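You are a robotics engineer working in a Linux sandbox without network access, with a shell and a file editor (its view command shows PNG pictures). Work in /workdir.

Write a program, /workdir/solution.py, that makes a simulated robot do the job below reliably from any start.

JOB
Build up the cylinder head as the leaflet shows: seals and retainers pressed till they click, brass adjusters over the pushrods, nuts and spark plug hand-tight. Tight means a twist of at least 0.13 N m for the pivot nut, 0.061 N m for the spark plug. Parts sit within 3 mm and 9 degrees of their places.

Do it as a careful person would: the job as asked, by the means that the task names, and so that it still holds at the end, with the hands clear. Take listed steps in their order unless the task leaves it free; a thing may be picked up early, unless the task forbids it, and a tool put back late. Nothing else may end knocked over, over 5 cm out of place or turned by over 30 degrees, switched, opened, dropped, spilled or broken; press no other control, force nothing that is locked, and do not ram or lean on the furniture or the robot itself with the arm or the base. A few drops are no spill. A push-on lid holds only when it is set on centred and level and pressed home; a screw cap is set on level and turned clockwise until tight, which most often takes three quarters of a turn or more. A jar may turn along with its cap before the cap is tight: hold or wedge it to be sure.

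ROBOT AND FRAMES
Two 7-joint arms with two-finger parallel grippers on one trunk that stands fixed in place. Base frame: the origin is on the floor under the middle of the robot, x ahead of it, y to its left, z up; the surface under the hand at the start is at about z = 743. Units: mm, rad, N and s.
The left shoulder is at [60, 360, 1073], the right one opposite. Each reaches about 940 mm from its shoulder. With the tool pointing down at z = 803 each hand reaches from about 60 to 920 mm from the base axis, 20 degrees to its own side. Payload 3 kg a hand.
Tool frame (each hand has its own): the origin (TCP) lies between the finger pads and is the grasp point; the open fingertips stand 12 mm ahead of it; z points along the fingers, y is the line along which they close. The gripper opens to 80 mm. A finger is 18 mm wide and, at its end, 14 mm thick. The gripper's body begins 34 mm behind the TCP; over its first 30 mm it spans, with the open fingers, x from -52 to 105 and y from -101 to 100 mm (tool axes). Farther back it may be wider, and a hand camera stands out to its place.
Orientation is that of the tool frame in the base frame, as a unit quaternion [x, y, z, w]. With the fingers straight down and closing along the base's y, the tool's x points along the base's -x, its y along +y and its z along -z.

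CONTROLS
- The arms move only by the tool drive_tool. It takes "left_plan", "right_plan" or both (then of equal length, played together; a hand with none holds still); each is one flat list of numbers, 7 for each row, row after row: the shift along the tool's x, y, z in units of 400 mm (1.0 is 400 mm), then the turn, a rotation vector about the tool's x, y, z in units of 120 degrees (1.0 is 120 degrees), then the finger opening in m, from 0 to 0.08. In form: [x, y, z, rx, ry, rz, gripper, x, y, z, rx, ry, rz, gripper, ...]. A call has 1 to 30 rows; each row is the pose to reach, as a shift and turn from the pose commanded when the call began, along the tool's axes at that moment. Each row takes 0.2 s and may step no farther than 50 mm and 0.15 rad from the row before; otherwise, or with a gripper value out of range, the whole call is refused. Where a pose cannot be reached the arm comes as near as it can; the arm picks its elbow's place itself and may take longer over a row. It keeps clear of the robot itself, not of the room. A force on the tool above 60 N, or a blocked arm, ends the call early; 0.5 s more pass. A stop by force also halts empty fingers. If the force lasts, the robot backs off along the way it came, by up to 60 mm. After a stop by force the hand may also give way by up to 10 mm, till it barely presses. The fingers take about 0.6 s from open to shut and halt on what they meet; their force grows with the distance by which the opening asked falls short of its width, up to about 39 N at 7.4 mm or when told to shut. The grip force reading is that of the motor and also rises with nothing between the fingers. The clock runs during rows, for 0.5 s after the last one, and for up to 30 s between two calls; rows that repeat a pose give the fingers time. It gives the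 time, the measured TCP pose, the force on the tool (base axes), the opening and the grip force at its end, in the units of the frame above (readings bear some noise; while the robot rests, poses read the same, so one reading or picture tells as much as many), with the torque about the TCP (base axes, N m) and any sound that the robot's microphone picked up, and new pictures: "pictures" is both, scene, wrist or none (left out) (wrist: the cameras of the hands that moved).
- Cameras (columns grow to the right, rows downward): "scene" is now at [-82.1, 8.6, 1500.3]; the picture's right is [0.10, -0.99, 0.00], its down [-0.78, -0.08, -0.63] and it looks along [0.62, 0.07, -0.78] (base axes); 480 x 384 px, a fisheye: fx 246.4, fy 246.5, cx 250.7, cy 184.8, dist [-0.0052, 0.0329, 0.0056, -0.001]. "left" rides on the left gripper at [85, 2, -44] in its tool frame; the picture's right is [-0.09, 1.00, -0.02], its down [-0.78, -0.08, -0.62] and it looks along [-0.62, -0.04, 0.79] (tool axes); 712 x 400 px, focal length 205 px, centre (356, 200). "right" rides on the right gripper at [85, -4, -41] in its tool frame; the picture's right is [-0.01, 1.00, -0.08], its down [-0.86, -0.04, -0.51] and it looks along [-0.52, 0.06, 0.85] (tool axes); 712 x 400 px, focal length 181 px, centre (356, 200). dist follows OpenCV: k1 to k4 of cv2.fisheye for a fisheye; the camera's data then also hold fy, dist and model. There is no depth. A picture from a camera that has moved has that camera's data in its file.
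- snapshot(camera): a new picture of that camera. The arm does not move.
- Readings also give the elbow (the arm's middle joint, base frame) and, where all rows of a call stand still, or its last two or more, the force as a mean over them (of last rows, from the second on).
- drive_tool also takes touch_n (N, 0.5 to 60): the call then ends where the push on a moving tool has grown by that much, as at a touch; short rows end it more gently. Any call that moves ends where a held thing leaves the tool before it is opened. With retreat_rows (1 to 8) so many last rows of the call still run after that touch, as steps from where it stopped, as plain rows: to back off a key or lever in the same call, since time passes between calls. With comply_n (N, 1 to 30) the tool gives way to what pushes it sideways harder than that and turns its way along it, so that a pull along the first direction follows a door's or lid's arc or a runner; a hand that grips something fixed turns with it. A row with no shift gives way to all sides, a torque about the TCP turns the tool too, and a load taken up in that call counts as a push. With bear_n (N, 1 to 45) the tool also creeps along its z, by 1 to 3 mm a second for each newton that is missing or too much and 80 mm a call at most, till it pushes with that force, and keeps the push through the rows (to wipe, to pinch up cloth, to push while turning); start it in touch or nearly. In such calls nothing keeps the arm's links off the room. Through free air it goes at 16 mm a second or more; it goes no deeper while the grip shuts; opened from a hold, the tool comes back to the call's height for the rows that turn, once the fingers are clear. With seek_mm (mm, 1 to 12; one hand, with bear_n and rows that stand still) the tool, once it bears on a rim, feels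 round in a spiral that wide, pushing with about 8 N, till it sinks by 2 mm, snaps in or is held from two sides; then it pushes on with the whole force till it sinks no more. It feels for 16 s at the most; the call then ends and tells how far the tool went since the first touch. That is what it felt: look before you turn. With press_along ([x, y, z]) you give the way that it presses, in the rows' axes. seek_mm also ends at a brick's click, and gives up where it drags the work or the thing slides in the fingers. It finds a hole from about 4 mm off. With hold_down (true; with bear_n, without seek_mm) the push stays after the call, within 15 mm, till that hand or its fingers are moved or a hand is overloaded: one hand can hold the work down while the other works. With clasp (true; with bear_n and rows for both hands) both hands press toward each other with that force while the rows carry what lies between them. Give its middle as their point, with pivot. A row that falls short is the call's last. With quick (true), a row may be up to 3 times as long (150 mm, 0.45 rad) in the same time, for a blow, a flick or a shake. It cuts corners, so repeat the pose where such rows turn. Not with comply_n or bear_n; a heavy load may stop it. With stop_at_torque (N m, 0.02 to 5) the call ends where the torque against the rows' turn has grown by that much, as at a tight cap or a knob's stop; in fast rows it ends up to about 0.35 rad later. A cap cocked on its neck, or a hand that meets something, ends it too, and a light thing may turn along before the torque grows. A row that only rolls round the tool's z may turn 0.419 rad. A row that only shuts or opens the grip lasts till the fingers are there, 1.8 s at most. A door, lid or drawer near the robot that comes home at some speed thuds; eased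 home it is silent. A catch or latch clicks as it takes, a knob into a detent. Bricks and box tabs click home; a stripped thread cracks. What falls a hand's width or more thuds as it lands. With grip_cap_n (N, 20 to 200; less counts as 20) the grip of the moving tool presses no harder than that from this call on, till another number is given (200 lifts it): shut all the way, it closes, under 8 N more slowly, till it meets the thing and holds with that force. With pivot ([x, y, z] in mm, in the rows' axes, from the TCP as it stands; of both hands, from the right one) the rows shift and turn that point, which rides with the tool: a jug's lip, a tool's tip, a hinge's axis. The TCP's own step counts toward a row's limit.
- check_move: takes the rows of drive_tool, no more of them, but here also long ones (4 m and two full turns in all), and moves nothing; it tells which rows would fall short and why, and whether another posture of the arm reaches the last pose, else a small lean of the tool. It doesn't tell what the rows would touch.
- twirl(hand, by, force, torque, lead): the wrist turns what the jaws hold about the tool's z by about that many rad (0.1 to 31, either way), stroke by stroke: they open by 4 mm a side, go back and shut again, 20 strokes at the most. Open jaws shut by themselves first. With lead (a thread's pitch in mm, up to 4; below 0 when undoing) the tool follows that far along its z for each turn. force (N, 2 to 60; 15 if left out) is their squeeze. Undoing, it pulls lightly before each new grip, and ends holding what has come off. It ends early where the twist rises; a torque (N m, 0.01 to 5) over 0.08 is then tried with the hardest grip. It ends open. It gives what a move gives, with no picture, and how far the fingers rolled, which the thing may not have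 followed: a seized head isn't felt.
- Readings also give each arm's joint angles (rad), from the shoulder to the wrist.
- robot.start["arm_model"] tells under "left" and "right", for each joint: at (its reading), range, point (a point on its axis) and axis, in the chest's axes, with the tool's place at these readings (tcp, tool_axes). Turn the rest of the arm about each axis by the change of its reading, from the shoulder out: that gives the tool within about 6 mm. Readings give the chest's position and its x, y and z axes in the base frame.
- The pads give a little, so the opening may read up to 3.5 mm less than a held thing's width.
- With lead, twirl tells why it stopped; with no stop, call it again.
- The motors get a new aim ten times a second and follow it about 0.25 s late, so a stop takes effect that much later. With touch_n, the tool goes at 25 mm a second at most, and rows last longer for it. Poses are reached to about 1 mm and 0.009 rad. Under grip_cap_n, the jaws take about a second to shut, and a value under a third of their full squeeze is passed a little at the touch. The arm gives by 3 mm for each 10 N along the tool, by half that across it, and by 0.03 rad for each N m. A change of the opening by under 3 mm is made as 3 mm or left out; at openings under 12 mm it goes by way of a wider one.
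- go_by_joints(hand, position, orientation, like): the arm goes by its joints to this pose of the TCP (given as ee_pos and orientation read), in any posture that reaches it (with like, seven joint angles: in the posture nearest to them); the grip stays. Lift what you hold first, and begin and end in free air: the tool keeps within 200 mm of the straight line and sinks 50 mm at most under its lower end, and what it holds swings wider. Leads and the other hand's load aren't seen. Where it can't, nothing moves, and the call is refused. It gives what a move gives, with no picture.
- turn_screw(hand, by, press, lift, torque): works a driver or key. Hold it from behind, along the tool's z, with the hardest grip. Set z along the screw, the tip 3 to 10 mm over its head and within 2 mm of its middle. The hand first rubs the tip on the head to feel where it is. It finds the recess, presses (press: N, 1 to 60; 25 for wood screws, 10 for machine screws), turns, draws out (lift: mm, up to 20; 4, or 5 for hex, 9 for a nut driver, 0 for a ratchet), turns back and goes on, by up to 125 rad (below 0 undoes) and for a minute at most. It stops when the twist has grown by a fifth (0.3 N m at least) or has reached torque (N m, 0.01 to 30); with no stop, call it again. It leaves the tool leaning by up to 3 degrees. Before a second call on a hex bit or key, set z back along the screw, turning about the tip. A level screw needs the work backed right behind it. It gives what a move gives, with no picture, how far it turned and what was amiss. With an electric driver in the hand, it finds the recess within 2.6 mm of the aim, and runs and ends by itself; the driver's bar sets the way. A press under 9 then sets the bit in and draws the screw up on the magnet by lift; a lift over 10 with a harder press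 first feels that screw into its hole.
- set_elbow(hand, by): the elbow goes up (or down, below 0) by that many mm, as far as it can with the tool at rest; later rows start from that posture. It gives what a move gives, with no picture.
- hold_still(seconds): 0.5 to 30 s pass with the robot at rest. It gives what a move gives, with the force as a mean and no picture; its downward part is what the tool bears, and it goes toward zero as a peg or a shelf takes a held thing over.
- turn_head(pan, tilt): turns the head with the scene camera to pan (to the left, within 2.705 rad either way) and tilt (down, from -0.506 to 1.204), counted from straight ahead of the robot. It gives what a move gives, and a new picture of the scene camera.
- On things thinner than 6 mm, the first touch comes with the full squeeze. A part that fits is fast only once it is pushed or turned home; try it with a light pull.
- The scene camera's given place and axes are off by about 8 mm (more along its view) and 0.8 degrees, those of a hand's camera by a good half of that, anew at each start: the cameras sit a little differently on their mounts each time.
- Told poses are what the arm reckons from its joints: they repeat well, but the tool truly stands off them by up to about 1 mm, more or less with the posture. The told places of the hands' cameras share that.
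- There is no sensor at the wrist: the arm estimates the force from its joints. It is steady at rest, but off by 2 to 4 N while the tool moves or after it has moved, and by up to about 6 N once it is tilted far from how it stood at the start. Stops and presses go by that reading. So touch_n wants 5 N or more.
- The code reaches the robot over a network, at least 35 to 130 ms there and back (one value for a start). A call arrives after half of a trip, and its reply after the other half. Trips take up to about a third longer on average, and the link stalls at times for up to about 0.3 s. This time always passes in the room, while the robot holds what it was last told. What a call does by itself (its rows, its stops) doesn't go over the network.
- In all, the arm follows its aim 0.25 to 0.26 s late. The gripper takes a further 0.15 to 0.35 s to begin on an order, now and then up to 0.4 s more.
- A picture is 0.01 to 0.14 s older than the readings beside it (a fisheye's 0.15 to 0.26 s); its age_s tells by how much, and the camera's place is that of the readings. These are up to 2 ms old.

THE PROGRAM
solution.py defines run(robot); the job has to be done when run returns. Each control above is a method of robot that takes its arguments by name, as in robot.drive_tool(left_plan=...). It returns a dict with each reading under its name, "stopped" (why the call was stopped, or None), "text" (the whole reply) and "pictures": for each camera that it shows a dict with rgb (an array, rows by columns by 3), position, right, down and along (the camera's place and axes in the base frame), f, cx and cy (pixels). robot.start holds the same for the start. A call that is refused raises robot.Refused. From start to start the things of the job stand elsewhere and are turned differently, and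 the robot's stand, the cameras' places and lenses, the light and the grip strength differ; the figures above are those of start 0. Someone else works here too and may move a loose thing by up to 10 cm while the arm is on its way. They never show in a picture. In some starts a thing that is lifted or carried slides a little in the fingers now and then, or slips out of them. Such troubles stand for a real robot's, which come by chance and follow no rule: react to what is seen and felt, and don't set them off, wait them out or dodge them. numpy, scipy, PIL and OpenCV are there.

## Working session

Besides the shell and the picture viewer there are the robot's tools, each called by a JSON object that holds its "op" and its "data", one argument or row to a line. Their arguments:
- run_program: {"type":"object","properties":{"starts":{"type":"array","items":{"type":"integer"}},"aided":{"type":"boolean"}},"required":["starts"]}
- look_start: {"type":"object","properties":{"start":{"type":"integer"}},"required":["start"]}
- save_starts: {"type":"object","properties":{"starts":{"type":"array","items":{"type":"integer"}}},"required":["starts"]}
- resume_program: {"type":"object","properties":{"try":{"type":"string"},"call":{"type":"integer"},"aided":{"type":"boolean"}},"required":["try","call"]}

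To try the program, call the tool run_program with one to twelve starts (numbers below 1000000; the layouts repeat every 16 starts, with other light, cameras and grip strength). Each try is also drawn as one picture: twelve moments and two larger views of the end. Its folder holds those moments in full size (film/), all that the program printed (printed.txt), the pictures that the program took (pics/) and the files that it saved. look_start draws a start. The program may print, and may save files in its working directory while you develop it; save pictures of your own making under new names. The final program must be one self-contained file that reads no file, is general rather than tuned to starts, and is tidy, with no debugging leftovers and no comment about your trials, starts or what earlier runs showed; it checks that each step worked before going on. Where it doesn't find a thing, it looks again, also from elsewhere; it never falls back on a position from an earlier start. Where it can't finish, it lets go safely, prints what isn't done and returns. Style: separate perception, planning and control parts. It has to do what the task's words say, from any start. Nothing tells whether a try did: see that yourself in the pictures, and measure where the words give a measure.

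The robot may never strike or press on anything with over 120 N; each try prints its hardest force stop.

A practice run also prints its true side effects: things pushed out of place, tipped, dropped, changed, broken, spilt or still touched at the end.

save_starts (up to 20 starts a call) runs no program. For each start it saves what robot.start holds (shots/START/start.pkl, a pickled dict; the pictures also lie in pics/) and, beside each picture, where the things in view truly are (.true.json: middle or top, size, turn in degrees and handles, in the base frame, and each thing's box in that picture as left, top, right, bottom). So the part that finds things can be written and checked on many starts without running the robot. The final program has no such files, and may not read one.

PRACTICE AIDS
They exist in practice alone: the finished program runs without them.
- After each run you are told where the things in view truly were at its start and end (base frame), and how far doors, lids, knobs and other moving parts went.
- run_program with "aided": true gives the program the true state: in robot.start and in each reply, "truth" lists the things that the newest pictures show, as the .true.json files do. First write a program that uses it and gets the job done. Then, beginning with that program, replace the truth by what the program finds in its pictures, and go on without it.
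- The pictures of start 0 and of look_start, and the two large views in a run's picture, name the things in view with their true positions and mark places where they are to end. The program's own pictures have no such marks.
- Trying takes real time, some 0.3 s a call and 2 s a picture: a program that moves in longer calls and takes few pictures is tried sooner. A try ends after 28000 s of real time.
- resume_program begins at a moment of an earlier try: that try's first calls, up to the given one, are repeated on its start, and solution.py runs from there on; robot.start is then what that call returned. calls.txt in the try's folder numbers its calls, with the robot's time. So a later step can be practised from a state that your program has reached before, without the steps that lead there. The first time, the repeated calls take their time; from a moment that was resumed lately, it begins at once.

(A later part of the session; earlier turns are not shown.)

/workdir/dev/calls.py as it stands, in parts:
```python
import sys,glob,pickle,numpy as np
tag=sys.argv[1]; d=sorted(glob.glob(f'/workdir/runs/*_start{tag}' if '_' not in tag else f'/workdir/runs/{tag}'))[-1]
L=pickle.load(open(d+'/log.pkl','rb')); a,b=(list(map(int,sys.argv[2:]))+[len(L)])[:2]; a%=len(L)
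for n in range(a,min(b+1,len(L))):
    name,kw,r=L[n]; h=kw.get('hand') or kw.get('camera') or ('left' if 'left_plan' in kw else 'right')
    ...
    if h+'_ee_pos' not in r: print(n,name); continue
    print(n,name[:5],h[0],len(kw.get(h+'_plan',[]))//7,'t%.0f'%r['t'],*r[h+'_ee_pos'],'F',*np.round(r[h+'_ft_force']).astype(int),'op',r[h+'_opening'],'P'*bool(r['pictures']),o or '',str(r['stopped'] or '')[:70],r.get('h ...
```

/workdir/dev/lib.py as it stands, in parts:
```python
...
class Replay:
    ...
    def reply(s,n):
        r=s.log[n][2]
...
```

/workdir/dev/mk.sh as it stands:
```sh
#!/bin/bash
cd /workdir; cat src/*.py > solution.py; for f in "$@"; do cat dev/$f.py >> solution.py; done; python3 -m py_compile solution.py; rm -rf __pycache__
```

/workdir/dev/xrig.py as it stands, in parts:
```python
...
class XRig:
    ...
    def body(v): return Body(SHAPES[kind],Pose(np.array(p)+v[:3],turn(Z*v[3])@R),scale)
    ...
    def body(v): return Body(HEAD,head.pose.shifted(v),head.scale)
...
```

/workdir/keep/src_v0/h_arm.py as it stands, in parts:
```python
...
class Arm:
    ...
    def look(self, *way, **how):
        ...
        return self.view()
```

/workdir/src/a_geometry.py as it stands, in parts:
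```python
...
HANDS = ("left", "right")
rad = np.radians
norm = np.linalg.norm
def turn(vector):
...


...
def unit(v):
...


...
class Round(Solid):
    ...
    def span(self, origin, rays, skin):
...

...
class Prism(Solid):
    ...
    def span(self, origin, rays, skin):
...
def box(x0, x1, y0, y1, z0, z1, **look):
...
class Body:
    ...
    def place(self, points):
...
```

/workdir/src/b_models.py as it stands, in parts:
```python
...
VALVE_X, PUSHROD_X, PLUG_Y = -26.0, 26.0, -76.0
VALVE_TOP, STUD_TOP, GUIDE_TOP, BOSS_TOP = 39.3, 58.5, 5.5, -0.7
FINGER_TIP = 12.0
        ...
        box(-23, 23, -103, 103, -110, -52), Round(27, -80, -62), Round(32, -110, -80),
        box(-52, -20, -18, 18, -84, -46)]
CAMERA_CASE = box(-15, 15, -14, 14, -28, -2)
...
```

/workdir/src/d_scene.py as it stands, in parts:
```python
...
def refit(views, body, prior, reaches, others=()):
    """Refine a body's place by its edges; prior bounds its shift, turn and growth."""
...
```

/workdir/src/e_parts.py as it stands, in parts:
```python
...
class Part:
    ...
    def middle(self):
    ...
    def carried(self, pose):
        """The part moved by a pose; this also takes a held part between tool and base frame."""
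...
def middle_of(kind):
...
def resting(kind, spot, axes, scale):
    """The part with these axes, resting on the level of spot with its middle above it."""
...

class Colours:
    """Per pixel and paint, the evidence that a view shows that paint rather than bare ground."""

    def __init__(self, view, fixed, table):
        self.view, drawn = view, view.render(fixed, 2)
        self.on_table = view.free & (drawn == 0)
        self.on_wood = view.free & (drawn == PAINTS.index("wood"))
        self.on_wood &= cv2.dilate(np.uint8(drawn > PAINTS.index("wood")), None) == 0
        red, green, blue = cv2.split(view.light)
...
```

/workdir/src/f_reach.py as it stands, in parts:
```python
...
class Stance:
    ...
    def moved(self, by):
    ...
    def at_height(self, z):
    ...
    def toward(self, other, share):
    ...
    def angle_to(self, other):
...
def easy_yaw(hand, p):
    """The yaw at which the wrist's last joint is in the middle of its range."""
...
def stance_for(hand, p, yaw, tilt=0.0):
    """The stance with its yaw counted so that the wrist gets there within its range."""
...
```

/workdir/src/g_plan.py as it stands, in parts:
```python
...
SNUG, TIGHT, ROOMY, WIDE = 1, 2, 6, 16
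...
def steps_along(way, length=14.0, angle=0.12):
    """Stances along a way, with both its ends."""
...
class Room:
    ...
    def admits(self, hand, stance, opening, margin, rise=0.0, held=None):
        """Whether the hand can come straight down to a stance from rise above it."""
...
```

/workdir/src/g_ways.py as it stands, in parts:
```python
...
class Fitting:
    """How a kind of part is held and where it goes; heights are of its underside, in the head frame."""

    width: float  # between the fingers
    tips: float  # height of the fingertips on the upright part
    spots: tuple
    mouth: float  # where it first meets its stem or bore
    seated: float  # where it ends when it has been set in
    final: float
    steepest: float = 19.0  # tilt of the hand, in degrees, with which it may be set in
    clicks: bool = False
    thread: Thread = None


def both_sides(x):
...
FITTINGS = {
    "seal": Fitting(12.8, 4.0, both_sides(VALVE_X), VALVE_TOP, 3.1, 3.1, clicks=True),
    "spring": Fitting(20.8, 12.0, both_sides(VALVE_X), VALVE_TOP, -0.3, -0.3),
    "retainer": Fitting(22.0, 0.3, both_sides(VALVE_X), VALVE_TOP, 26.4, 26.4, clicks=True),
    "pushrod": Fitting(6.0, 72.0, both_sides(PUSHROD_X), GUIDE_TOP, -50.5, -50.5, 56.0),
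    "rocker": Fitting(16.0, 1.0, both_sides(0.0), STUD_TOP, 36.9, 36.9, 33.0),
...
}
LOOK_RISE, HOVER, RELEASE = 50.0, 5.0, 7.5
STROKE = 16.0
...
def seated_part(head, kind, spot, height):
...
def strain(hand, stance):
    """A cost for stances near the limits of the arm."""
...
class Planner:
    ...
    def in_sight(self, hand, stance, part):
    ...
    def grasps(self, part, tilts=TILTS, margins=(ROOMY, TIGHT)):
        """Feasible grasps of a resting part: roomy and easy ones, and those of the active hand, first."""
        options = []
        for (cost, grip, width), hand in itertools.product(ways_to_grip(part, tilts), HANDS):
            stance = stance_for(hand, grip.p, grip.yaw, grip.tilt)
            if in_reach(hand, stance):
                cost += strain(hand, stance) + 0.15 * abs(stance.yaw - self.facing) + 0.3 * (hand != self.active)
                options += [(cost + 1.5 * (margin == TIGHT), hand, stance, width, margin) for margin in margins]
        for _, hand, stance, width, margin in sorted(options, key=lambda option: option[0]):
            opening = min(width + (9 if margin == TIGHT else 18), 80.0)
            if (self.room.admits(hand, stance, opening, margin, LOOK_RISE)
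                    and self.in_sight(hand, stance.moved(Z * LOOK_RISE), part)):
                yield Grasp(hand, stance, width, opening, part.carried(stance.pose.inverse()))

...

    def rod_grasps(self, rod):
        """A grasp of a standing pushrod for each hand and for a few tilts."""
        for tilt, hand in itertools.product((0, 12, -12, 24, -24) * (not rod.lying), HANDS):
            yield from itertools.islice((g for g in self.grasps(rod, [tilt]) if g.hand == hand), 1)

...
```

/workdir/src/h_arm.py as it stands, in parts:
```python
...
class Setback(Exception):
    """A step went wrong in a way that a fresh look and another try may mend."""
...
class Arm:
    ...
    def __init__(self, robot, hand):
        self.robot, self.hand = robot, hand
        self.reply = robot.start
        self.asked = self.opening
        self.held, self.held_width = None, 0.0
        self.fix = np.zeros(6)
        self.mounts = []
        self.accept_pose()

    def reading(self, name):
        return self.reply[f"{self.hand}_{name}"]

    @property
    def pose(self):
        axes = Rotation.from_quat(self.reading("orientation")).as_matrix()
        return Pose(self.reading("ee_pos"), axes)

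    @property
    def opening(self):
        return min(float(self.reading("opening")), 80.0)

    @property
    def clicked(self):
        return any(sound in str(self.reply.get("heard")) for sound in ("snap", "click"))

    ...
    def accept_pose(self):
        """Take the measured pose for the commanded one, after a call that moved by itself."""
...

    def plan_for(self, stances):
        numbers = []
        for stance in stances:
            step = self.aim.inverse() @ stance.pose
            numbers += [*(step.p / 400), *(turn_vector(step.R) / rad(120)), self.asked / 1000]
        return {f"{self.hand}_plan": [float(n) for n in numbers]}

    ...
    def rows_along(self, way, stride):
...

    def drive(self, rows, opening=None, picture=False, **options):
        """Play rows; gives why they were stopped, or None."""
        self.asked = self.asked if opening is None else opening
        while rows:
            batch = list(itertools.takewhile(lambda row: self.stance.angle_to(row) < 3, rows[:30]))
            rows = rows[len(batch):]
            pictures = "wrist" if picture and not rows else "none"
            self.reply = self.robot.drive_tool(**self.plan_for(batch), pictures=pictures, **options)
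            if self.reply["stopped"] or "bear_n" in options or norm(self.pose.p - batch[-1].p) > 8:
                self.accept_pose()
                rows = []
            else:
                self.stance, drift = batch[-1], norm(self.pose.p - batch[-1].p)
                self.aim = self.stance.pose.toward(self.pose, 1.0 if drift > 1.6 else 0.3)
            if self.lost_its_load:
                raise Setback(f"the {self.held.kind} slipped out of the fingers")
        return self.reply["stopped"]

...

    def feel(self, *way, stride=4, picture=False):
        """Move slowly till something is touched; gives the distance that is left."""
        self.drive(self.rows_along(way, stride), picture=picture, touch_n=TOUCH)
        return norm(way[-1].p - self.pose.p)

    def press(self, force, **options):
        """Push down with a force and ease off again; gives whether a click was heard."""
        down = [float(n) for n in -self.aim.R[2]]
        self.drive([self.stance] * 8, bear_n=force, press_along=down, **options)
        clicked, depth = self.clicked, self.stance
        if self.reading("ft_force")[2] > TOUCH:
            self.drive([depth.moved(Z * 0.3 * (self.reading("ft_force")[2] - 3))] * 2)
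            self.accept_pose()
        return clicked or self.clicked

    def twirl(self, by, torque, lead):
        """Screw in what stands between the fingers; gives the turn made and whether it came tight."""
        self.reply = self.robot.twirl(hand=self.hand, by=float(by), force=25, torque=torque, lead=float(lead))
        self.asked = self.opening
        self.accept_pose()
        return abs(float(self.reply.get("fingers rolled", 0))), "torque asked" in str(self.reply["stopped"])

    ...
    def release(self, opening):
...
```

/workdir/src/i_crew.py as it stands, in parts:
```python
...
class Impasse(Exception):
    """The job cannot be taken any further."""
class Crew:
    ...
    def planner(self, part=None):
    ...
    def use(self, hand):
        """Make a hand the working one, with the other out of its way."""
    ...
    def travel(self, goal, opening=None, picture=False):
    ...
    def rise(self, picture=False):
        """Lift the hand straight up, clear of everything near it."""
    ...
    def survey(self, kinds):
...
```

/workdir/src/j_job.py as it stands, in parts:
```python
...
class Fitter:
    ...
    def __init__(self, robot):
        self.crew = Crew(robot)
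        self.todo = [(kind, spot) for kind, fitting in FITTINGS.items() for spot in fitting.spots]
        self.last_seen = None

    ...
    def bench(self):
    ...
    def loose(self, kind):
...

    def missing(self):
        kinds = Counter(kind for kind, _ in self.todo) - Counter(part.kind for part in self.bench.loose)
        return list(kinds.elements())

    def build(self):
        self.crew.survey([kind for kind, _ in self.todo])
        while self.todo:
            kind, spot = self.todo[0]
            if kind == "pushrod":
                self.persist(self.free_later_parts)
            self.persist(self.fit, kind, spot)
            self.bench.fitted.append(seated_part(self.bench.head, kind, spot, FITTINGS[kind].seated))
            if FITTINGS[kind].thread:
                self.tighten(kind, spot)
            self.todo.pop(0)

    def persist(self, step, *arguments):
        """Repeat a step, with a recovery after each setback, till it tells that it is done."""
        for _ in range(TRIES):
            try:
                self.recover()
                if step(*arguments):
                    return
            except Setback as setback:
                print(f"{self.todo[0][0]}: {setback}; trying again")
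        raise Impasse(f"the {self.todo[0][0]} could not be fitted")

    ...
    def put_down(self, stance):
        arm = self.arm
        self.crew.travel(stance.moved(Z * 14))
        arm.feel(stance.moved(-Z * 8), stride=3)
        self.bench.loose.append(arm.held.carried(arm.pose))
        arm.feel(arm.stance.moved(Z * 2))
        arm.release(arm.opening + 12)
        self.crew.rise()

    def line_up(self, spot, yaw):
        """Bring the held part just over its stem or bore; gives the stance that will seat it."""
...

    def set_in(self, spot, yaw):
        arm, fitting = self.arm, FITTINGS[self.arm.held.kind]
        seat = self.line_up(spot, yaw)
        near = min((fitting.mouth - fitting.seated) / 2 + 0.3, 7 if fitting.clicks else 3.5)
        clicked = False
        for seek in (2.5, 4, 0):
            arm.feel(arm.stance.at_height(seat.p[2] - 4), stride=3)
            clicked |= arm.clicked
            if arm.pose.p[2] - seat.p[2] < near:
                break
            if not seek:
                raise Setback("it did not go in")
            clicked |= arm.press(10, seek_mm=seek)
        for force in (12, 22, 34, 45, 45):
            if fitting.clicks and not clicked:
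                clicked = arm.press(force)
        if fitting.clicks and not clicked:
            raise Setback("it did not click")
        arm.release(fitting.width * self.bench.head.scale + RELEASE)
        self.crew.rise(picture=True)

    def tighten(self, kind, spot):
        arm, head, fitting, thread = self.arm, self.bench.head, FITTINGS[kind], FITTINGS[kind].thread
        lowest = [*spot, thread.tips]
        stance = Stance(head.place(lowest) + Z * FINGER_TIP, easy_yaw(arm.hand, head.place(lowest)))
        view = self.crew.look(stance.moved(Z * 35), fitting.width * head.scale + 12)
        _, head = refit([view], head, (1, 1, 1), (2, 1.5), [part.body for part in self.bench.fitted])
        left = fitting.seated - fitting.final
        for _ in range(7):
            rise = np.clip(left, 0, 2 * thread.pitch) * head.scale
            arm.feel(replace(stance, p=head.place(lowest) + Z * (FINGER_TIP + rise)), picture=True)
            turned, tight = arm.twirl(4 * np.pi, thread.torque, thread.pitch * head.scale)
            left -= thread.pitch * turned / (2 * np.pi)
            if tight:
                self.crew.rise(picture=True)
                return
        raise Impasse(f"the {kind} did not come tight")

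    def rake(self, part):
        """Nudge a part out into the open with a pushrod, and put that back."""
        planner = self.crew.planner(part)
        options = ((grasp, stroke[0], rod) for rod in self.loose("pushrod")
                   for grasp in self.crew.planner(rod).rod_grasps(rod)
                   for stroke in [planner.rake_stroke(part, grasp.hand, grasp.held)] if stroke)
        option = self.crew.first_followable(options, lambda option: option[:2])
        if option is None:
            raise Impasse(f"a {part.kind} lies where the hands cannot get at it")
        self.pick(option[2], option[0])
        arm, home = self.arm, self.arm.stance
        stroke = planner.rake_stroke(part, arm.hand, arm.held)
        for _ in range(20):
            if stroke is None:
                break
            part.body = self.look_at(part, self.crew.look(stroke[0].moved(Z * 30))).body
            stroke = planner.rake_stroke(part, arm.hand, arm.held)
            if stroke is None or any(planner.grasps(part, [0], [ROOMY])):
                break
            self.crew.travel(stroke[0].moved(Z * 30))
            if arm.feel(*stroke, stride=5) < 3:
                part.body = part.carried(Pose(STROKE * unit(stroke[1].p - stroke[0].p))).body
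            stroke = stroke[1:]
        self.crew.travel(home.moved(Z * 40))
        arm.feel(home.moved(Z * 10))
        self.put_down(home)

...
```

View /workdir/v/a.png

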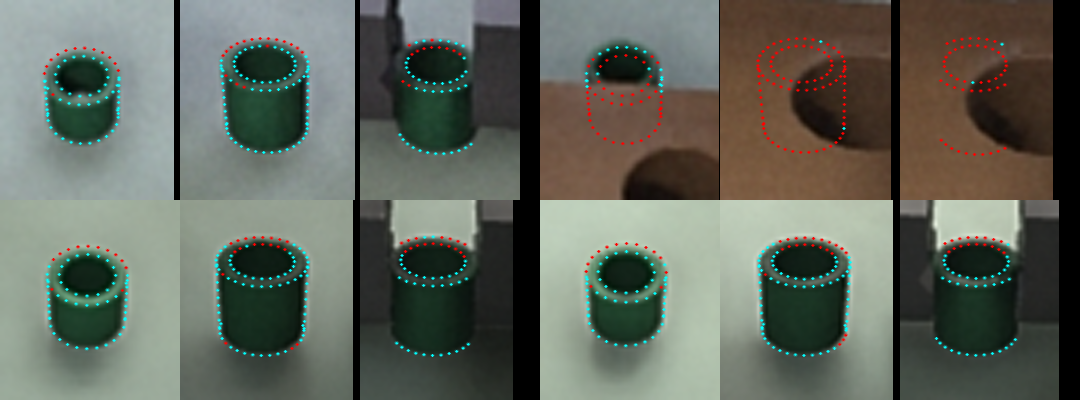

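View /workdir/v/b.png

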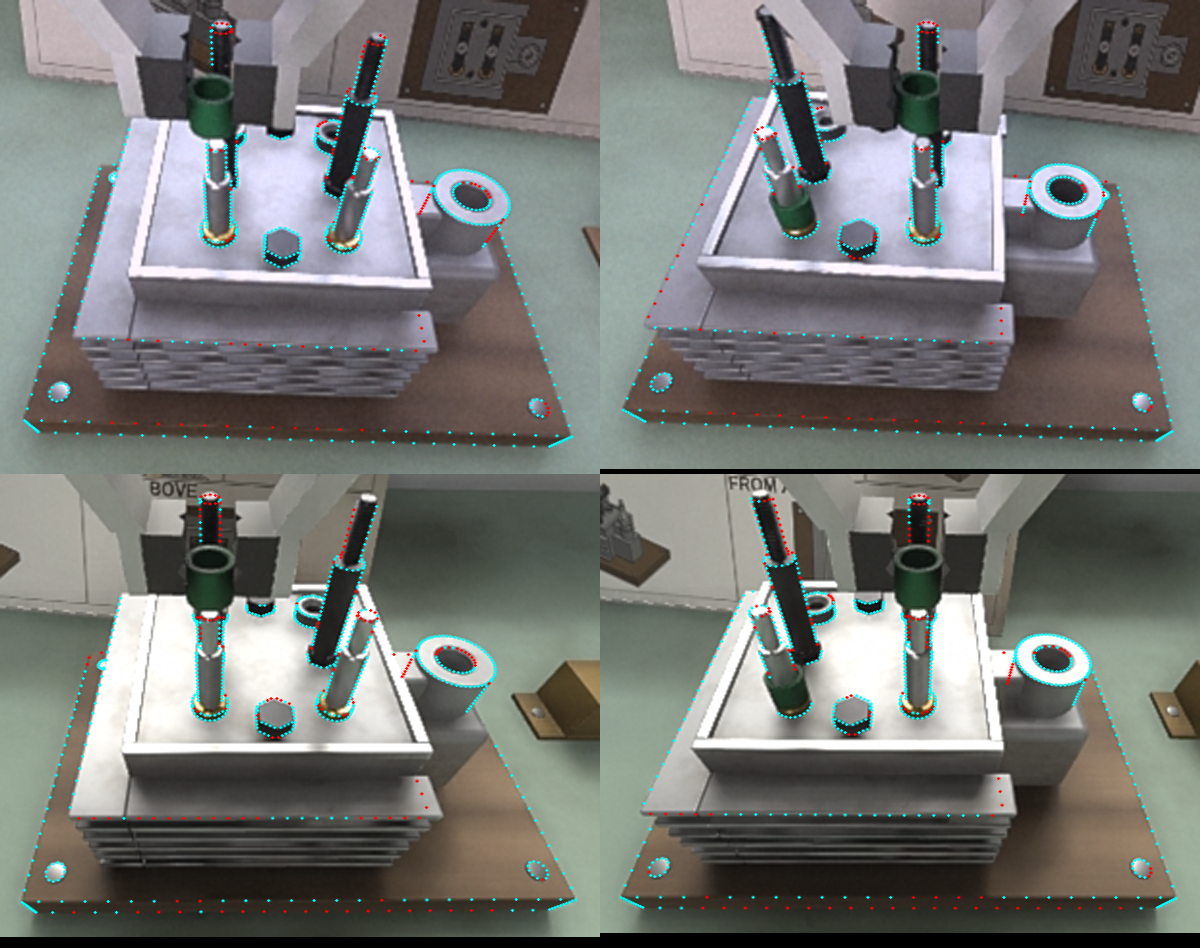

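```bash
cd /workdir; python3 - <<'E'
def sub(p,*pairs):
    s=open(p).read()
    for a,b in pairs:
        if isinstance(a,tuple):
            i=s.index(a[0]); j=s.index(a[1],i); s=s[:i]+b+s[j:]
        else:
            assert a in s,a; s=s.replace(a,b,1)
    open(p,'w').write(s)
open('dev/ed.py','w').write('''def sub(p,*pairs):
    p='/workdir/src/'+p if '/' not in p else p; s=open(p).read()
    for a,b in pairs:
        if isinstance(a,tuple):
            i=s.index(a[0]); j=s.index(a[1],i) if a[1] else len(s); s=s[:i]+b+s[j:]
        else:
            assert a in s,a; s=s.replace(a,b,1)
    open(p,'w').write(s)
''')
sub('src/b_models.py',("box(-52, -20, -18, 18, -84, -46)","box(-52, -20, -18, 18, -84, -44)"))
sub('src/h_arm.py',
(("    @property\n    def clicked","    @property\n    def lost_its"),'''    @property
    def force(self):
        return np.array(self.reading("ft_force"), float)

'''),
("        self.fix = np.zeros(6)\n","        self.clicks = 0\n        self.fix = np.zeros(6)\n"),
("    def plan_for(self","""    def note(self, reply):
        self.reply = reply
        self.clicks += any(sound in str(reply.get("heard")) for sound in ("snap", "click"))

    def plan_for(self"""),
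(("    def drive(self","    def feel(self"),'''    def play(self, rows, picture=False, **options):
        self.note(self.robot.drive_tool(**self.plan_for(rows), pictures="wrist" if picture else "none", **options))
        stopped, reached = self.reply["stopped"], self.pose.p
        if stopped and "row's line" not in stopped:
            self.accept_pose()
        else:
            ends = steps_along([self.stance, *rows], 0.2) if stopped else rows[-1:]
            self.stance = min(ends, key=lambda stance: norm(stance.p - reached))
            self.aim = self.stance.pose
        if self.lost_its_load:
            raise Setback(f"the {self.held.kind} slipped out of the fingers")
        return stopped

    def drive(self, rows, opening=None, picture=False, **options):
        """Play any number of rows; gives why they were stopped, or None."""
        self.asked = self.asked if opening is None else opening
        while rows:
            batch = list(itertools.takewhile(lambda row: self.stance.angle_to(row) < 3, rows[:30]))
            rows = rows[len(batch):]
            if self.play(batch, picture and not rows, **options):
                break
            self.aim = self.aim.toward(self.pose, 1.0 if norm(self.pose.p - self.aim.p) > 1.6 else 0.3)
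        return self.reply["stopped"]

    def go(self, *way, stride=45, opening=None, picture=False):
        """Move through free air."""
        stopped = self.drive(self.rows_along(way, stride) + [way[-1]] * picture, opening, picture)
        if stopped or norm(self.pose.p - way[-1].p) > 10:
            self.accept_pose()
            raise Setback(f"a move fell short ({stopped})")

'''),
(("    def press(self","    def twirl(self"),'''    def seek(self, width):
        """Feel round for the stem or bore that the held part has just missed."""
        self.drive([self.stance] * 8, bear_n=9, seek_mm=width, press_along=[float(n) for n in -self.aim.R[2]])
        self.accept_pose()

    def press(self, limit):
        """Push straight down, giving way sideways, till a click is heard or the limit is reached; then ease off."""
        clicks, idle = self.clicks, self.force
        for _ in range(22):
            if self.clicks > clicks or self.force[2] > limit:
                break
            step = min(3.0, (limit + 3 - self.force[2]) / 4.5)
            if self.play([self.stance.moved((self.force - idle) * [0.1, 0.1, 0] - Z * step)]):
                break
        self.play([replace(self.stance, p=self.pose.p + Z * rise) for rise in (-2, 0, 0)])

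'''),
('''        self.reply = self.robot.twirl(hand=self.hand, by=float(by), force=25, torque=torque, lead=float(lead))''','''        self.note(self.robot.twirl(hand=self.hand, by=float(by), force=25, torque=torque, lead=float(lead)))'''),
)
sub('src/g_ways.py',
("    clicks: bool = False\n","    straddle: float = None  # for parts that click: the width of the stem beside which the fingertips press\n"),
("Fitting(12.8, 4.0, both_sides(VALVE_X), VALVE_TOP, 3.1, 3.1, clicks=True)","Fitting(12.8, 4.0, both_sides(VALVE_X), VALVE_TOP, 4.3, 3.1, straddle=8.3)"),
("26.4, 26.4, clicks=True)","27.0, 26.4, straddle=11.0)"),
('''                    and self.in_sight(hand, stance.moved(Z * LOOK_RISE), part)):''','''                    and self.in_sight(hand, stance.moved(Z * LOOK_RISE * (margin == TIGHT)), part)):'''),
("    def rod_grasps(self",'''    def working_stance(self, point, opening, yaws):
        """A hand and its upright stance with the fingertips at a point, with a yaw as near to its own in yaws as can be."""
        options = [(strain(hand, stance) + abs(change) / 90 + 0.8 * (hand != self.active), hand, stance)
                   for hand, change in itertools.product(HANDS, span(180, 15))
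                   for stance in [stance_for(hand, point + Z * FINGER_TIP, yaws[hand] + rad(change))]]
        options.sort(key=lambda option: option[0])
        return next((o[1:] for o in options if self.room.admits(*o[1:], opening, SNUG, 30)), options[0][1:])

    def rod_grasps(self'''),
)
sub('src/j_job.py',
(("    def missing(self","    def persist(self"),'''    def missing(self):
        known = Counter(part.kind for part in self.bench.loose + self.bench.fitted)
        return list((Counter(kind for kind, _ in PLACES) - known).elements())

    def build(self):
        self.crew.survey([kind for kind, _ in PLACES])
        while self.todo:
            kind, spot = self.todo[0]
            if kind == "pushrod":
                self.persist(self.free_later_parts)
            self.persist(self.fit, kind, spot)
            if FITTINGS[kind].straddle:
                self.persist(self.press_home, self.bench.fitted[-1])
            if FITTINGS[kind].thread:
                self.persist(self.tighten, self.bench.fitted[-1], spot)
            self.persist(self.inspect, self.bench.fitted[-1], spot)
            self.todo.pop(0)

'''),
("        self.todo = [(kind, spot) for kind, fitting in FITTINGS.items() for spot in fitting.spots]\n","        self.todo = list(PLACES)\n        self.clicked = False\n"),
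("        self.bench.loose.append(arm.held.carried(arm.pose))\n","        self.bench.loose.append(come_to_rest(arm.held.carried(arm.pose), self.bench.level))\n"),
(("    def set_in(self","    def rake(self"),'''    def set_in(self, spot, yaw):
        arm, fitting = self.arm, FITTINGS[self.arm.held.kind]
        seat, clicks = self.line_up(spot, yaw), arm.clicks
        near = min((fitting.mouth - fitting.seated) / 2 + 0.3, 5.0)
        for width in (3, 5, 0):
            arm.feel(arm.stance.at_height(seat.p[2] - 4), stride=3)
            if arm.pose.p[2] - seat.p[2] < near:
                break
            if not width:
                raise Setback("it did not go in")
            arm.seek(width)
        self.bench.fitted.append(arm.held.carried(arm.pose))
        arm.release(fitting.width * self.bench.head.scale + RELEASE)
        self.clicked = arm.clicks > clicks

    def press_home(self, part):
        """Press on the part's top with both fingertips; gives whether it has clicked."""
        if not self.clicked:
            top, gap = part.body.place(2 * middle_of(part.kind)), FITTINGS[part.kind].straddle * part.body.scale + 1.2
            hand, stance = self.crew.planner(part).working_stance(top, gap + 4, dict.fromkeys(HANDS, self.arm.stance.yaw))
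            arm = self.crew.use(hand)
            self.crew.rise()
            self.crew.travel(stance.moved(Z * 30), opening=gap)
            clicks = arm.clicks
            if arm.feel(stance.moved(-5 * Z)) > 9:
                raise Setback("the fingers met something")
            arm.press(51)
            self.clicked = arm.clicks > clicks
        return self.clicked

    def tighten(self, part, spot):
        """Screw a nut or the plug down from above; gives whether it came tight."""
        head, fitting, thread = self.bench.head, FITTINGS[part.kind], FITTINGS[part.kind].thread
        opening, tips = fitting.width * head.scale + 12, head.place([*spot, thread.tips])
        hand, stance = self.crew.planner(part).working_stance(tips, opening, {h: easy_yaw(h, tips) for h in HANDS})
        arm = self.crew.use(hand)
        view = self.crew.look(stance.moved(Z * 30), opening)
        _, head = refit([view], head, (1, 1, 1), (2, 1.5), [p.body for p in self.bench.fitted])
        left = fitting.seated - fitting.final
        for _ in range(6):
            tips = head.place([*spot, thread.tips + np.clip(left, 0, 2 * thread.pitch)])
            arm.feel(replace(stance, p=tips + Z * FINGER_TIP), picture=True)
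            turned, tight = arm.twirl(4 * np.pi, thread.torque, thread.pitch * head.scale)
            left -= thread.pitch * turned / (2 * np.pi)
            if tight:
                return True
        raise Impasse(f"the {part.kind} did not come tight")

    def inspect(self, part, spot):
        self.crew.rise(picture=True)
        part.body = seated_part(self.bench.head, part.kind, spot, FITTINGS[part.kind].final).body
        return True

'''),
)
sub('src/g_ways.py',("LOOK_RISE, HOVER","PLACES = [(kind, spot) for kind, fitting in FITTINGS.items() for spot in fitting.spots]\nLOOK_RISE, HOVER"))
sub('src/e_parts.py',("class Colours:",'''def come_to_rest(part, level):
    """The part after it has been let go just over a level: on the face that was most nearly down."""
    axes = part.body.pose.R
    up = max(np.r_[axes.T, -axes.T], key=lambda axis: axis[2])
    axes = turn(unit(np.cross(up, Z)) * np.arccos(min(up[2], 1))) @ axes
    return Part(part.kind, resting(part.kind, [*part.middle[:2], level], axes, part.body.scale))


class Colours:'''))
E
dev/mk.sh rec
```

```text
(no output)
```

{"op": "run_program", "data": {
  "starts": [8,12,4,10],
  "aided": true
}}

```text
start 8: the program ran to its end; ended at 813 s after 190 calls; force stops 0; side effects: the hand isn't clear of vg rocker1; picture: runs/014_start8/film.png
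truly, at the start (base frame, mm): valve spring middle [679.0, 241.0, 750.0], turned -150.0 degrees; pushrod middle [769.0, -224.0, 784.0], turned 91.0 degrees; rocker arm middle [570.0, 185.0, 746.0], turned -14.0 degrees; valve spring middle [542.0, 294.0, 750.0], turned -80.0 degrees; pushrod middle [770.0, -272.0, 784.0], turned 91.0 degrees; rocker arm middle [580.0, -298.0, 746.0], turned -150.0 degrees; stem seal middle [607.0, -211.0, 742.0], turned -115.0 degrees; spring retainer middle [515.0, 78.0, 741.0], turned -88.0 degrees; pivot nut middle [581.0, -63.0, 743.0], turned 30.0 degrees; stem seal middle [807.0, -316.0, 742.0], turned 13.0 degrees; spring retainer middle [877.0, 277.0, 741.0], turned 174.0 degrees; pivot nut middle [623.0, 216.0, 743.0], turned -104.0 degrees; spark plug middle [692.0, -264.0, 747.0], turned -163.0 degrees; leaflet middle [974.0, -45.0, 868.0], turned -93.0 degrees
truly, at the end (base frame, mm): valve spring middle [700.0, -25.0, 829.0], turned -150.0 degrees; pushrod middle [749.0, -23.0, 811.0], turned 92.0 degrees; rocker arm middle [724.0, 19.0, 860.0], turned -90.0 degrees; valve spring middle [699.0, 18.0, 829.0], turned -80.0 degrees; pushrod middle [749.0, 19.0, 811.0], turned 92.0 degrees; rocker arm middle [724.0, -24.0, 860.0], turned -89.0 degrees; spring retainer middle [699.0, 18.0, 846.0], turned -87.0 degrees; pivot nut middle [725.0, -23.0, 869.0], turned -51.0 degrees; spring retainer middle [700.0, -24.0, 846.0], turned 174.0 degrees; pivot nut middle [724.0, 19.0, 869.0], turned -179.0 degrees; spark plug middle [692.0, -264.0, 747.0], turned -163.0 degrees; leaflet middle [974.0, -45.0, 868.0], turned -93.0 degrees
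plug: there is no way for the hand; trying again
plug: there is no way for the hand; trying again
plug: there is no way for the hand; trying again
plug: there is no way for the hand; trying again
plug: there is no way for the hand; trying again
plug: there is no way for the hand; trying again
plug: there is no way for the hand; trying again
plug: there is no way for the hand; trying again
plug: there is no way for the hand; trying again
Stopped: the plug could not be fitted
Not done: plug

start 12: the program ran to its end; ended at 288 s after 129 calls; force stops 1, the hardest at 60 N; side effects: none; picture: runs/014_start12/film.png
truly, at the start (base frame, mm): valve spring middle [567.0, 314.0, 747.0], turned 8.0 degrees; pushrod middle [778.0, -191.0, 784.0], turned 86.0 degrees; rocker arm middle [599.0, 3.0, 742.0], turned -74.0 degrees; valve spring middle [549.0, 115.0, 747.0], turned -170.0 degrees; pushrod middle [774.0, -243.0, 784.0], turned 86.0 degrees; rocker arm middle [626.0, -221.0, 742.0], turned -86.0 degrees; stem seal middle [719.0, 263.0, 738.0], turned 167.0 degrees; spring retainer middle [533.0, -258.0, 737.0], turned -56.0 degrees; pivot nut middle [600.0, 123.0, 739.0], turned 150.0 degrees; stem seal middle [594.0, 211.0, 738.0], turned -60.0 degrees; spring retainer middle [792.0, 403.0, 737.0], turned 117.0 degrees; pivot nut middle [764.0, -353.0, 739.0], turned -60.0 degrees; spark plug middle [518.0, -132.0, 743.0], turned -178.0 degrees
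truly, at the end (base frame, mm): valve spring middle [728.0, 56.0, 833.0], turned 8.0 degrees; pushrod middle [783.0, 52.0, 814.0], turned 96.0 degrees; rocker arm middle [599.0, 3.0, 742.0], turned -74.0 degrees; valve spring middle [724.0, 9.0, 833.0], turned -170.0 degrees; pushrod middle [780.0, 5.0, 814.0], turned 81.0 degrees; rocker arm middle [626.0, -221.0, 742.0], turned -86.0 degrees; spring retainer middle [725.0, 9.0, 852.0], turned -55.0 degrees; spring retainer middle [729.0, 56.0, 852.0], turned 117.0 degrees; spark plug middle [518.0, -132.0, 743.0], turned -178.0 degrees; leaflet middle [998.0, 122.0, 865.0], turned -101.0 degrees
rocker: there is no way for the hand; trying again
rocker: there is no way for the hand; trying again
rocker: there is no way for the hand; trying again
rocker: there is no way for the hand; trying again
rocker: there is no way for the hand; trying again
rocker: there is no way for the hand; trying again
rocker: there is no way for the hand; trying again
rocker: there is no way for the hand; trying again
rocker: there is no way for the hand; trying again
Stopped: the rocker could not be fitted
Not done: rocker, rocker, nut, nut, plug

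start 4: the program ran to its end; ended at 1240 s after 199 calls; force stops 0; side effects: none; picture: runs/014_start4/film.png
truly, at the start (base frame, mm): valve spring middle [726.0, -303.0, 754.0], turned 171.0 degrees; pushrod middle [709.0, -360.0, 788.0], turned 96.0 degrees; rocker arm middle [493.0, -186.0, 750.0], turned -139.0 degrees; valve spring middle [507.0, -106.0, 754.0], turned 97.0 degrees; pushrod middle [698.0, -429.0, 788.0], turned 83.0 degrees; rocker arm middle [500.0, -459.0, 750.0], turned -145.0 degrees; spring retainer middle [623.0, 58.0, 745.0], turned -110.0 degrees; pivot nut middle [552.0, -84.0, 748.0], turned 31.0 degrees; stem seal middle [459.0, -344.0, 747.0], turned -128.0 degrees; spring retainer middle [593.0, -564.0, 745.0], turned -14.0 degrees; pivot nut middle [558.0, 10.0, 748.0], turned -115.0 degrees; spark plug middle [470.0, -270.0, 751.0], turned -9.0 degrees
truly, at the end (base frame, mm): valve spring middle [669.0, -133.0, 831.0], turned 61.0 degrees; pushrod middle [713.0, -180.0, 814.0], turned 99.0 degrees; rocker arm middle [693.0, -136.0, 862.0], turned -97.0 degrees; valve spring middle [665.0, -173.0, 831.0], turned 97.0 degrees; pushrod middle [717.0, -139.0, 814.0], turned 89.0 degrees; rocker arm middle [688.0, -177.0, 862.0], turned -97.0 degrees; stem seal middle [665.0, -174.0, 828.0], turned 147.0 degrees; spring retainer middle [670.0, -133.0, 848.0], turned -110.0 degrees; pivot nut middle [689.0, -177.0, 870.0], turned 31.0 degrees; stem seal middle [670.0, -133.0, 828.0], turned -128.0 degrees; spring retainer middle [665.0, -174.0, 848.0], turned -15.0 degrees; pivot nut middle [694.0, -136.0, 870.0], turned -88.0 degrees; spark plug middle [682.0, -227.0, 839.0], turned 161.0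 degrees
Stopped: the plug did not come tight
Not done: plug

start 10: the program ran to its end; ended at 962 s after 220 calls; force stops 0; side effects: none; picture: runs/014_start10/film.png
truly, at the start (base frame, mm): valve spring middle [379.0, -89.0, 753.0], turned 72.0 degrees; pushrod middle [598.0, -303.0, 789.0], turned 88.0 degrees; rocker arm middle [459.0, -263.0, 749.0], turned -141.0 degrees; valve spring middle [615.0, 33.0, 753.0], turned 166.0 degrees; pushrod middle [598.0, -377.0, 789.0], turned 86.0 degrees; rocker arm middle [360.0, -318.0, 749.0], turned 5.0 degrees; stem seal middle [457.0, 106.0, 745.0], turned 79.0 degrees; spring retainer middle [537.0, 130.0, 744.0], turned -72.0 degrees; pivot nut middle [556.0, -482.0, 746.0], turned 42.0 degrees; stem seal middle [459.0, 39.0, 745.0], turned -96.0 degrees; spring retainer middle [469.0, -481.0, 744.0], turned 131.0 degrees; pivot nut middle [520.0, 257.0, 746.0], turned 7.0 degrees; spark plug middle [652.0, -458.0, 750.0], turned -36.0 degrees
truly, at the end (base frame, mm): valve spring middle [553.0, -80.0, 835.0], turned 41.0 degrees; pushrod middle [601.0, -129.0, 817.0], turned 84.0 degrees; rocker arm middle [579.0, -82.0, 868.0], turned -94.0 degrees; valve spring middle [551.0, -124.0, 835.0], turned -94.0 degrees; rocker arm middle [576.0, -126.0, 868.0], turned -95.0 degrees; spring retainer middle [554.0, -80.0, 853.0], turned -72.0 degrees; pivot nut middle [580.0, -82.0, 877.0], turned 178.0 degrees; spring retainer middle [550.0, -124.0, 853.0], turned 131.0 degrees; pivot nut middle [576.0, -126.0, 877.0], turned 177.0 degrees; spark plug middle [572.0, -180.0, 844.0], turned 97.0 degrees
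seal: the fingers met something; trying again
nut: a move fell short (None); trying again
plug: the plug is not where it was; trying again
The cylinder head is built up.
```

```bash
cd /workdir; sed -i "s/str(r\['stopped'\] or '')\[:70\]/str(r['stopped'] or '').split('hand): ')[-1].replace('the force on the tool changed by as much as was asked','TOUCH').split(';')[0][:60]/; s/,o or '',/,*[f'{k[:5]}={v}' for k,v in o.items() if k not in('touch_n','force','lead')],/" dev/calls.py; python3 dev/calls.py 4 176; echo; python3 dev/calls.py 10 170; echo;  python3 dev/calls.py 8 -5; python3 dev/calls.py 12 -4; python3 dev/calls.py 12 0 | grep -B9 -A2 limit
```

```text
176 drive r 20 t852 481.8 -272.8 807.4 F 3 0 0 op 30.1 P   
177 drive r 11 t854 481.6 -271.9 757.0 F 1 -1 -1 op 30.1 P   
178 drive r 2 t856 481.7 -271.9 757.0 F 2 -1 -1 op 9.9 P   
179 drive r 21 t862 675.5 -229.6 881.3 F 1 1 -2 op 9.9 P   
180 drive r 3 t864 675.6 -229.5 868.8 F 1 1 -1 op 9.9 P   
181 drive r 3 t865 674.5 -229.1 866.6 F 1 1 0 op 9.9    
182 drive r 4 t866 674.5 -229.0 863.7 F 2 1 -1 op 9.9  TOUCH  
183 drive r 8 t872 675.8 -228.7 859.3 F 1 1 -1 op 9.7  bear_=9 seek_=3 it sank and bears again, or is held from two sides  
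184 drive r 2 t873 675.8 -228.7 859.3 F 1 1 -1 op 9.7  TOUCH  
185 drive r 2 t874 675.8 -228.7 859.3 F 1 1 -1 op 19.7    
186 drive r 17 t879 682.9 -228.1 895.7 F 2 1 0 op 24.6 P   
187 drive r 7 t881 682.2 -227.8 868.0 F 2 0 -2 op 24.6 P   
188 twirl r 0 t922 680.7 -228.6 866.2 F 2 2 -1 op 18.3  by=12.57 torqu=0.14   12.566
189 drive r 23 t924 680.5 -233.8 865.7 F 0 3 -2 op 18.8  TOUCH  
190 twirl r 0 t983 681.5 -228.2 862.5 F 2 1 0 op 18.3  by=12.57 torqu=0.14   12.566
191 drive r 4 t984 682.7 -227.8 868.4 F 2 1 -1 op 18.3 P   
192 twirl r 0 t1035 682.0 -227.9 867.7 F 2 0 0 op 18.1  by=12.57 torqu=0.14   12.566
193 drive r 1 t1036 682.1 -228.1 865.9 F 2 0 0 op 18.1 P   
194 twirl r 0 t1098 681.9 -228.3 865.8 F 3 -1 0 op 18.2  by=12.57 torqu=0.14   12.566
195 drive r 1 t1099 683.1 -227.5 866.0 F 4 -1 0 op 18.2 P   
196 twirl r 0 t1170 682.3 -228.1 866.6 F 1 0 -1 op 18.2  by=12.57 torqu=0.14   11.327
197 drive r 8 t1173 681.8 -228.3 865.8 F 2 1 0 op 18.2 P   
198 twirl r 0 t1235 682.3 -227.1 865.5 F 2 1 0 op 18.2  by=12.57 torqu=0.14   12.566
199 drive r 21 t1240 328.9 -540.3 1108.9 F 2 1 -2 op 18.2    

170 drive r 2 t382 577.6 -82.2 892.8 F 1 -1 1 op 21.1    
171 drive r 17 t386 579.2 -82.4 923.1 F 0 1 0 op 26.1 P   
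172 drive r 8 t388 578.6 -82.0 893.3 F 0 0 1 op 26.1 P   
173 twirl r 0 t439 579.3 -82.2 891.1 F 0 0 1 op 24.6  by=12.57 torqu=0.25   12.566
174 drive r 1 t440 579.5 -81.5 893.6 F 0 -1 1 op 24.6 P   
175 twirl r 0 t491 579.3 -82.3 891.8 F 0 1 0 op 24.2  by=12.57 torqu=0.25   12.566
176 drive r 1 t492 578.3 -82.4 892.7 F -1 1 0 op 24.2 P   
177 twirl r 0 t540 579.3 -82.4 890.8 F 1 0 -1 op 23.4  by=12.57 torqu=0.25 the twist at the wrist rose to the torque asked for  9.791
178 drive r 3 t541 579.0 -82.1 904.4 F 1 0 -1 op 23.4 P   
179 check_move every row is in reach
180 drive r 21 t546 423.5 -13.4 807.2 F -1 0 1 op 32.4 P   
181 drive r 11 t549 421.5 -12.7 757.7 F 0 2 1 op 32.4 P   
182 drive r 2 t551 421.5 -12.9 757.7 F 0 2 1 op 13.3 P   
183 drive r 18 t555 574.9 -127.0 917.2 F 0 2 0 op 13.3 P   
184 drive r 3 t556 575.1 -126.4 904.5 F 0 1 2 op 13.3 P   
185 drive r 4 t558 574.1 -126.5 901.1 F 0 0 1 op 13.3    
186 drive r 4 t559 574.7 -126.5 893.6 F 0 0 0 op 13.3  TOUCH  
187 drive r 2 t561 574.7 -126.5 893.6 F -1 0 1 op 21.1    
188 drive r 15 t564 575.9 -126.1 923.3 F 0 -1 -1 op 26.1 P   
189 drive r 8 t566 575.8 -126.4 893.9 F 0 1 1 op 26.1 P   
190 twirl r 0 t618 575.6 -127.0 891.7 F 0 0 1 op 24.2  by=12.57 torqu=0.25   12.566
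191 drive r 1 t619 575.3 -126.2 894.6 F 0 0 0 op 24.2 P   
192 twirl r 0 t670 575.7 -126.7 891.9 F 0 0 0 op 23.4  by=12.57 torqu=0.25   12.566
193 drive r 1 t671 575.6 -125.7 894.0 F 0 -1 0 op 23.4 P   
194 twirl r 0 t719 576.0 -126.8 892.0 F 0 1 -1 op 22.2  by=12.57 torqu=0.25 the twist at the wrist rose to the torque asked for  9.791
195 drive r 3 t720 575.9 -126.5 904.5 F 0 0 -1 op 22.2 P   
196 check_move every row is in reach
197 drive r 26 t726 658.1 -464.9 806.8 F 2 2 0 op 31.2 P   
198 drive r 15 t730 619.1 -454.8 912.5 F 1 0 0 op 80.0 P   
199 drive r 14 t734 641.7 -486.4 912.6 F -1 1 0 op 80.0 P   
200 drive r 22 t739 637.1 -430.8 912.7 F 2 1 -1 op 80.0 P   
201 check_move every row is in reach
202 drive r 10 t742 681.4 -542.8 805.8 F 2 2 0 op 31.2 P   
203 drive r 11 t745 683.2 -544.2 758.4 F 2 1 0 op 31.2 P   
204 drive r 2 t746 682.8 -544.4 758.7 F 2 2 1 op 10.5 P   
205 drive r 23 t751 561.5 -178.9 883.9 F -2 -1 1 op 10.5 P   
206 drive r 3 t752 561.9 -179.6 875.4 F -2 0 2 op 10.5 P   
207 drive r 3 t754 561.6 -179.1 872.8 F -1 0 1 op 10.5    
208 drive r 5 t755 562.7 -179.5 866.0 F 0 1 2 op 10.5  TOUCH  
209 drive r 2 t756 561.7 -178.4 866.0 F -2 0 2 op 20.3    
210 drive r 20 t761 570.8 -180.0 902.7 F 2 1 1 op 25.4 P   
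211 drive r 8 t763 570.8 -180.2 873.8 F 2 0 0 op 25.4 P   
212 twirl r 0 t814 571.6 -179.5 872.0 F 1 -1 -1 op 17.9  by=12.57 torqu=0.14   12.566
213 drive r 1 t815 571.5 -180.7 873.9 F 1 -1 -1 op 17.9 P   
214 twirl r 0 t865 571.9 -180.4 871.8 F 1 1 0 op 19.1  by=12.57 torqu=0.14   12.566
215 drive r 1 t866 570.8 -179.5 873.7 F 2 2 0 op 19.1 P   
216 twirl r 0 t917 571.8 -179.9 871.7 F 0 1 0 op 18.7  by=12.57 torqu=0.14   12.566
217 drive r 1 t918 571.5 -180.1 871.9 F 1 0 0 op 18.7 P   
218 twirl r 0 t956 572.2 -180.1 869.9 F 2 0 1 op 19.1  by=12.57 torqu=0.14 the twist at the wrist rose to the torque asked for  7.383
219 drive r 5 t957 571.9 -179.8 910.3 F 0 0 -2 op 19.1 P   
220 drive r 19 t962 330.6 -540.6 1110.8 F 2 1 0 op 19.1    

186 drive l 1 t699 724.3 -23.2 886.8 F -1 0 -1 op 22.7 P   
187 twirl l 0 t751 725.0 -23.0 884.8 F -1 -2 -1 op 21.8  by=12.57 torqu=0.25   12.566
188 drive l 1 t752 724.9 -23.3 885.2 F -2 -2 0 op 21.8 P   
189 twirl l 0 t812 724.8 -23.0 886.4 F -1 1 -1 op 21.1  by=12.57 torqu=0.25 the twist at the wrist rose to the torque asked for  9.948
190 drive l 3 t813 724.7 -23.0 895.2 F -1 1 -1 op 21.1 P   
126 drive r 3 t279 779.7 3.5 917.7 F 1 0 0 op 5.4    
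127 drive r 23 t284 780.1 3.7 855.1 F 2 1 4 op 5.4    
128 drive r 2 t286 778.7 3.8 846.9 F 0 0 -1 op 13.4    
129 drive r 6 t288 779.4 3.0 908.4 F 0 1 -1 op 13.4 P   
87 drive l 3 t198 727.3 55.6 878.2 F 1 1 0 op 22.4    
88 drive l 7 t199 728.2 54.9 873.3 F 0 2 1 op 22.4  TOUCH  
89 drive l 8 t202 729.4 54.8 861.0 F 1 -1 3 op 22.4  bear_=9 seek_=3 it sank and bears again, or is held from two sides snap 
90 drive l 1 t203 729.4 54.8 861.1 F -1 1 8 op 22.4    
91 drive l 2 t204 729.1 54.8 854.9 F 0 1 1 op 30.4    
92 drive l 5 t206 729.7 54.3 907.0 F -2 1 0 op 30.4 P   
93 drive l 23 t211 330.9 540.3 1111.1 F 0 1 2 op 30.4    
94 check_move every row is in reach
95 drive r 14 t215 534.3 -259.0 793.9 F -1 -1 -2 op 41.0 P   
96 drive r 11 t218 534.3 -258.7 744.4 F 0 1 0 op 41.0 P the force on the tool passed its limit at 60 N (the readings  
97 drive r 2 t219 534.3 -258.8 744.4 F 0 1 0 op 22.1 P   
98 drive r 23 t224 724.7 9.1 891.4 F -1 0 -1 op 22.1 P   
```

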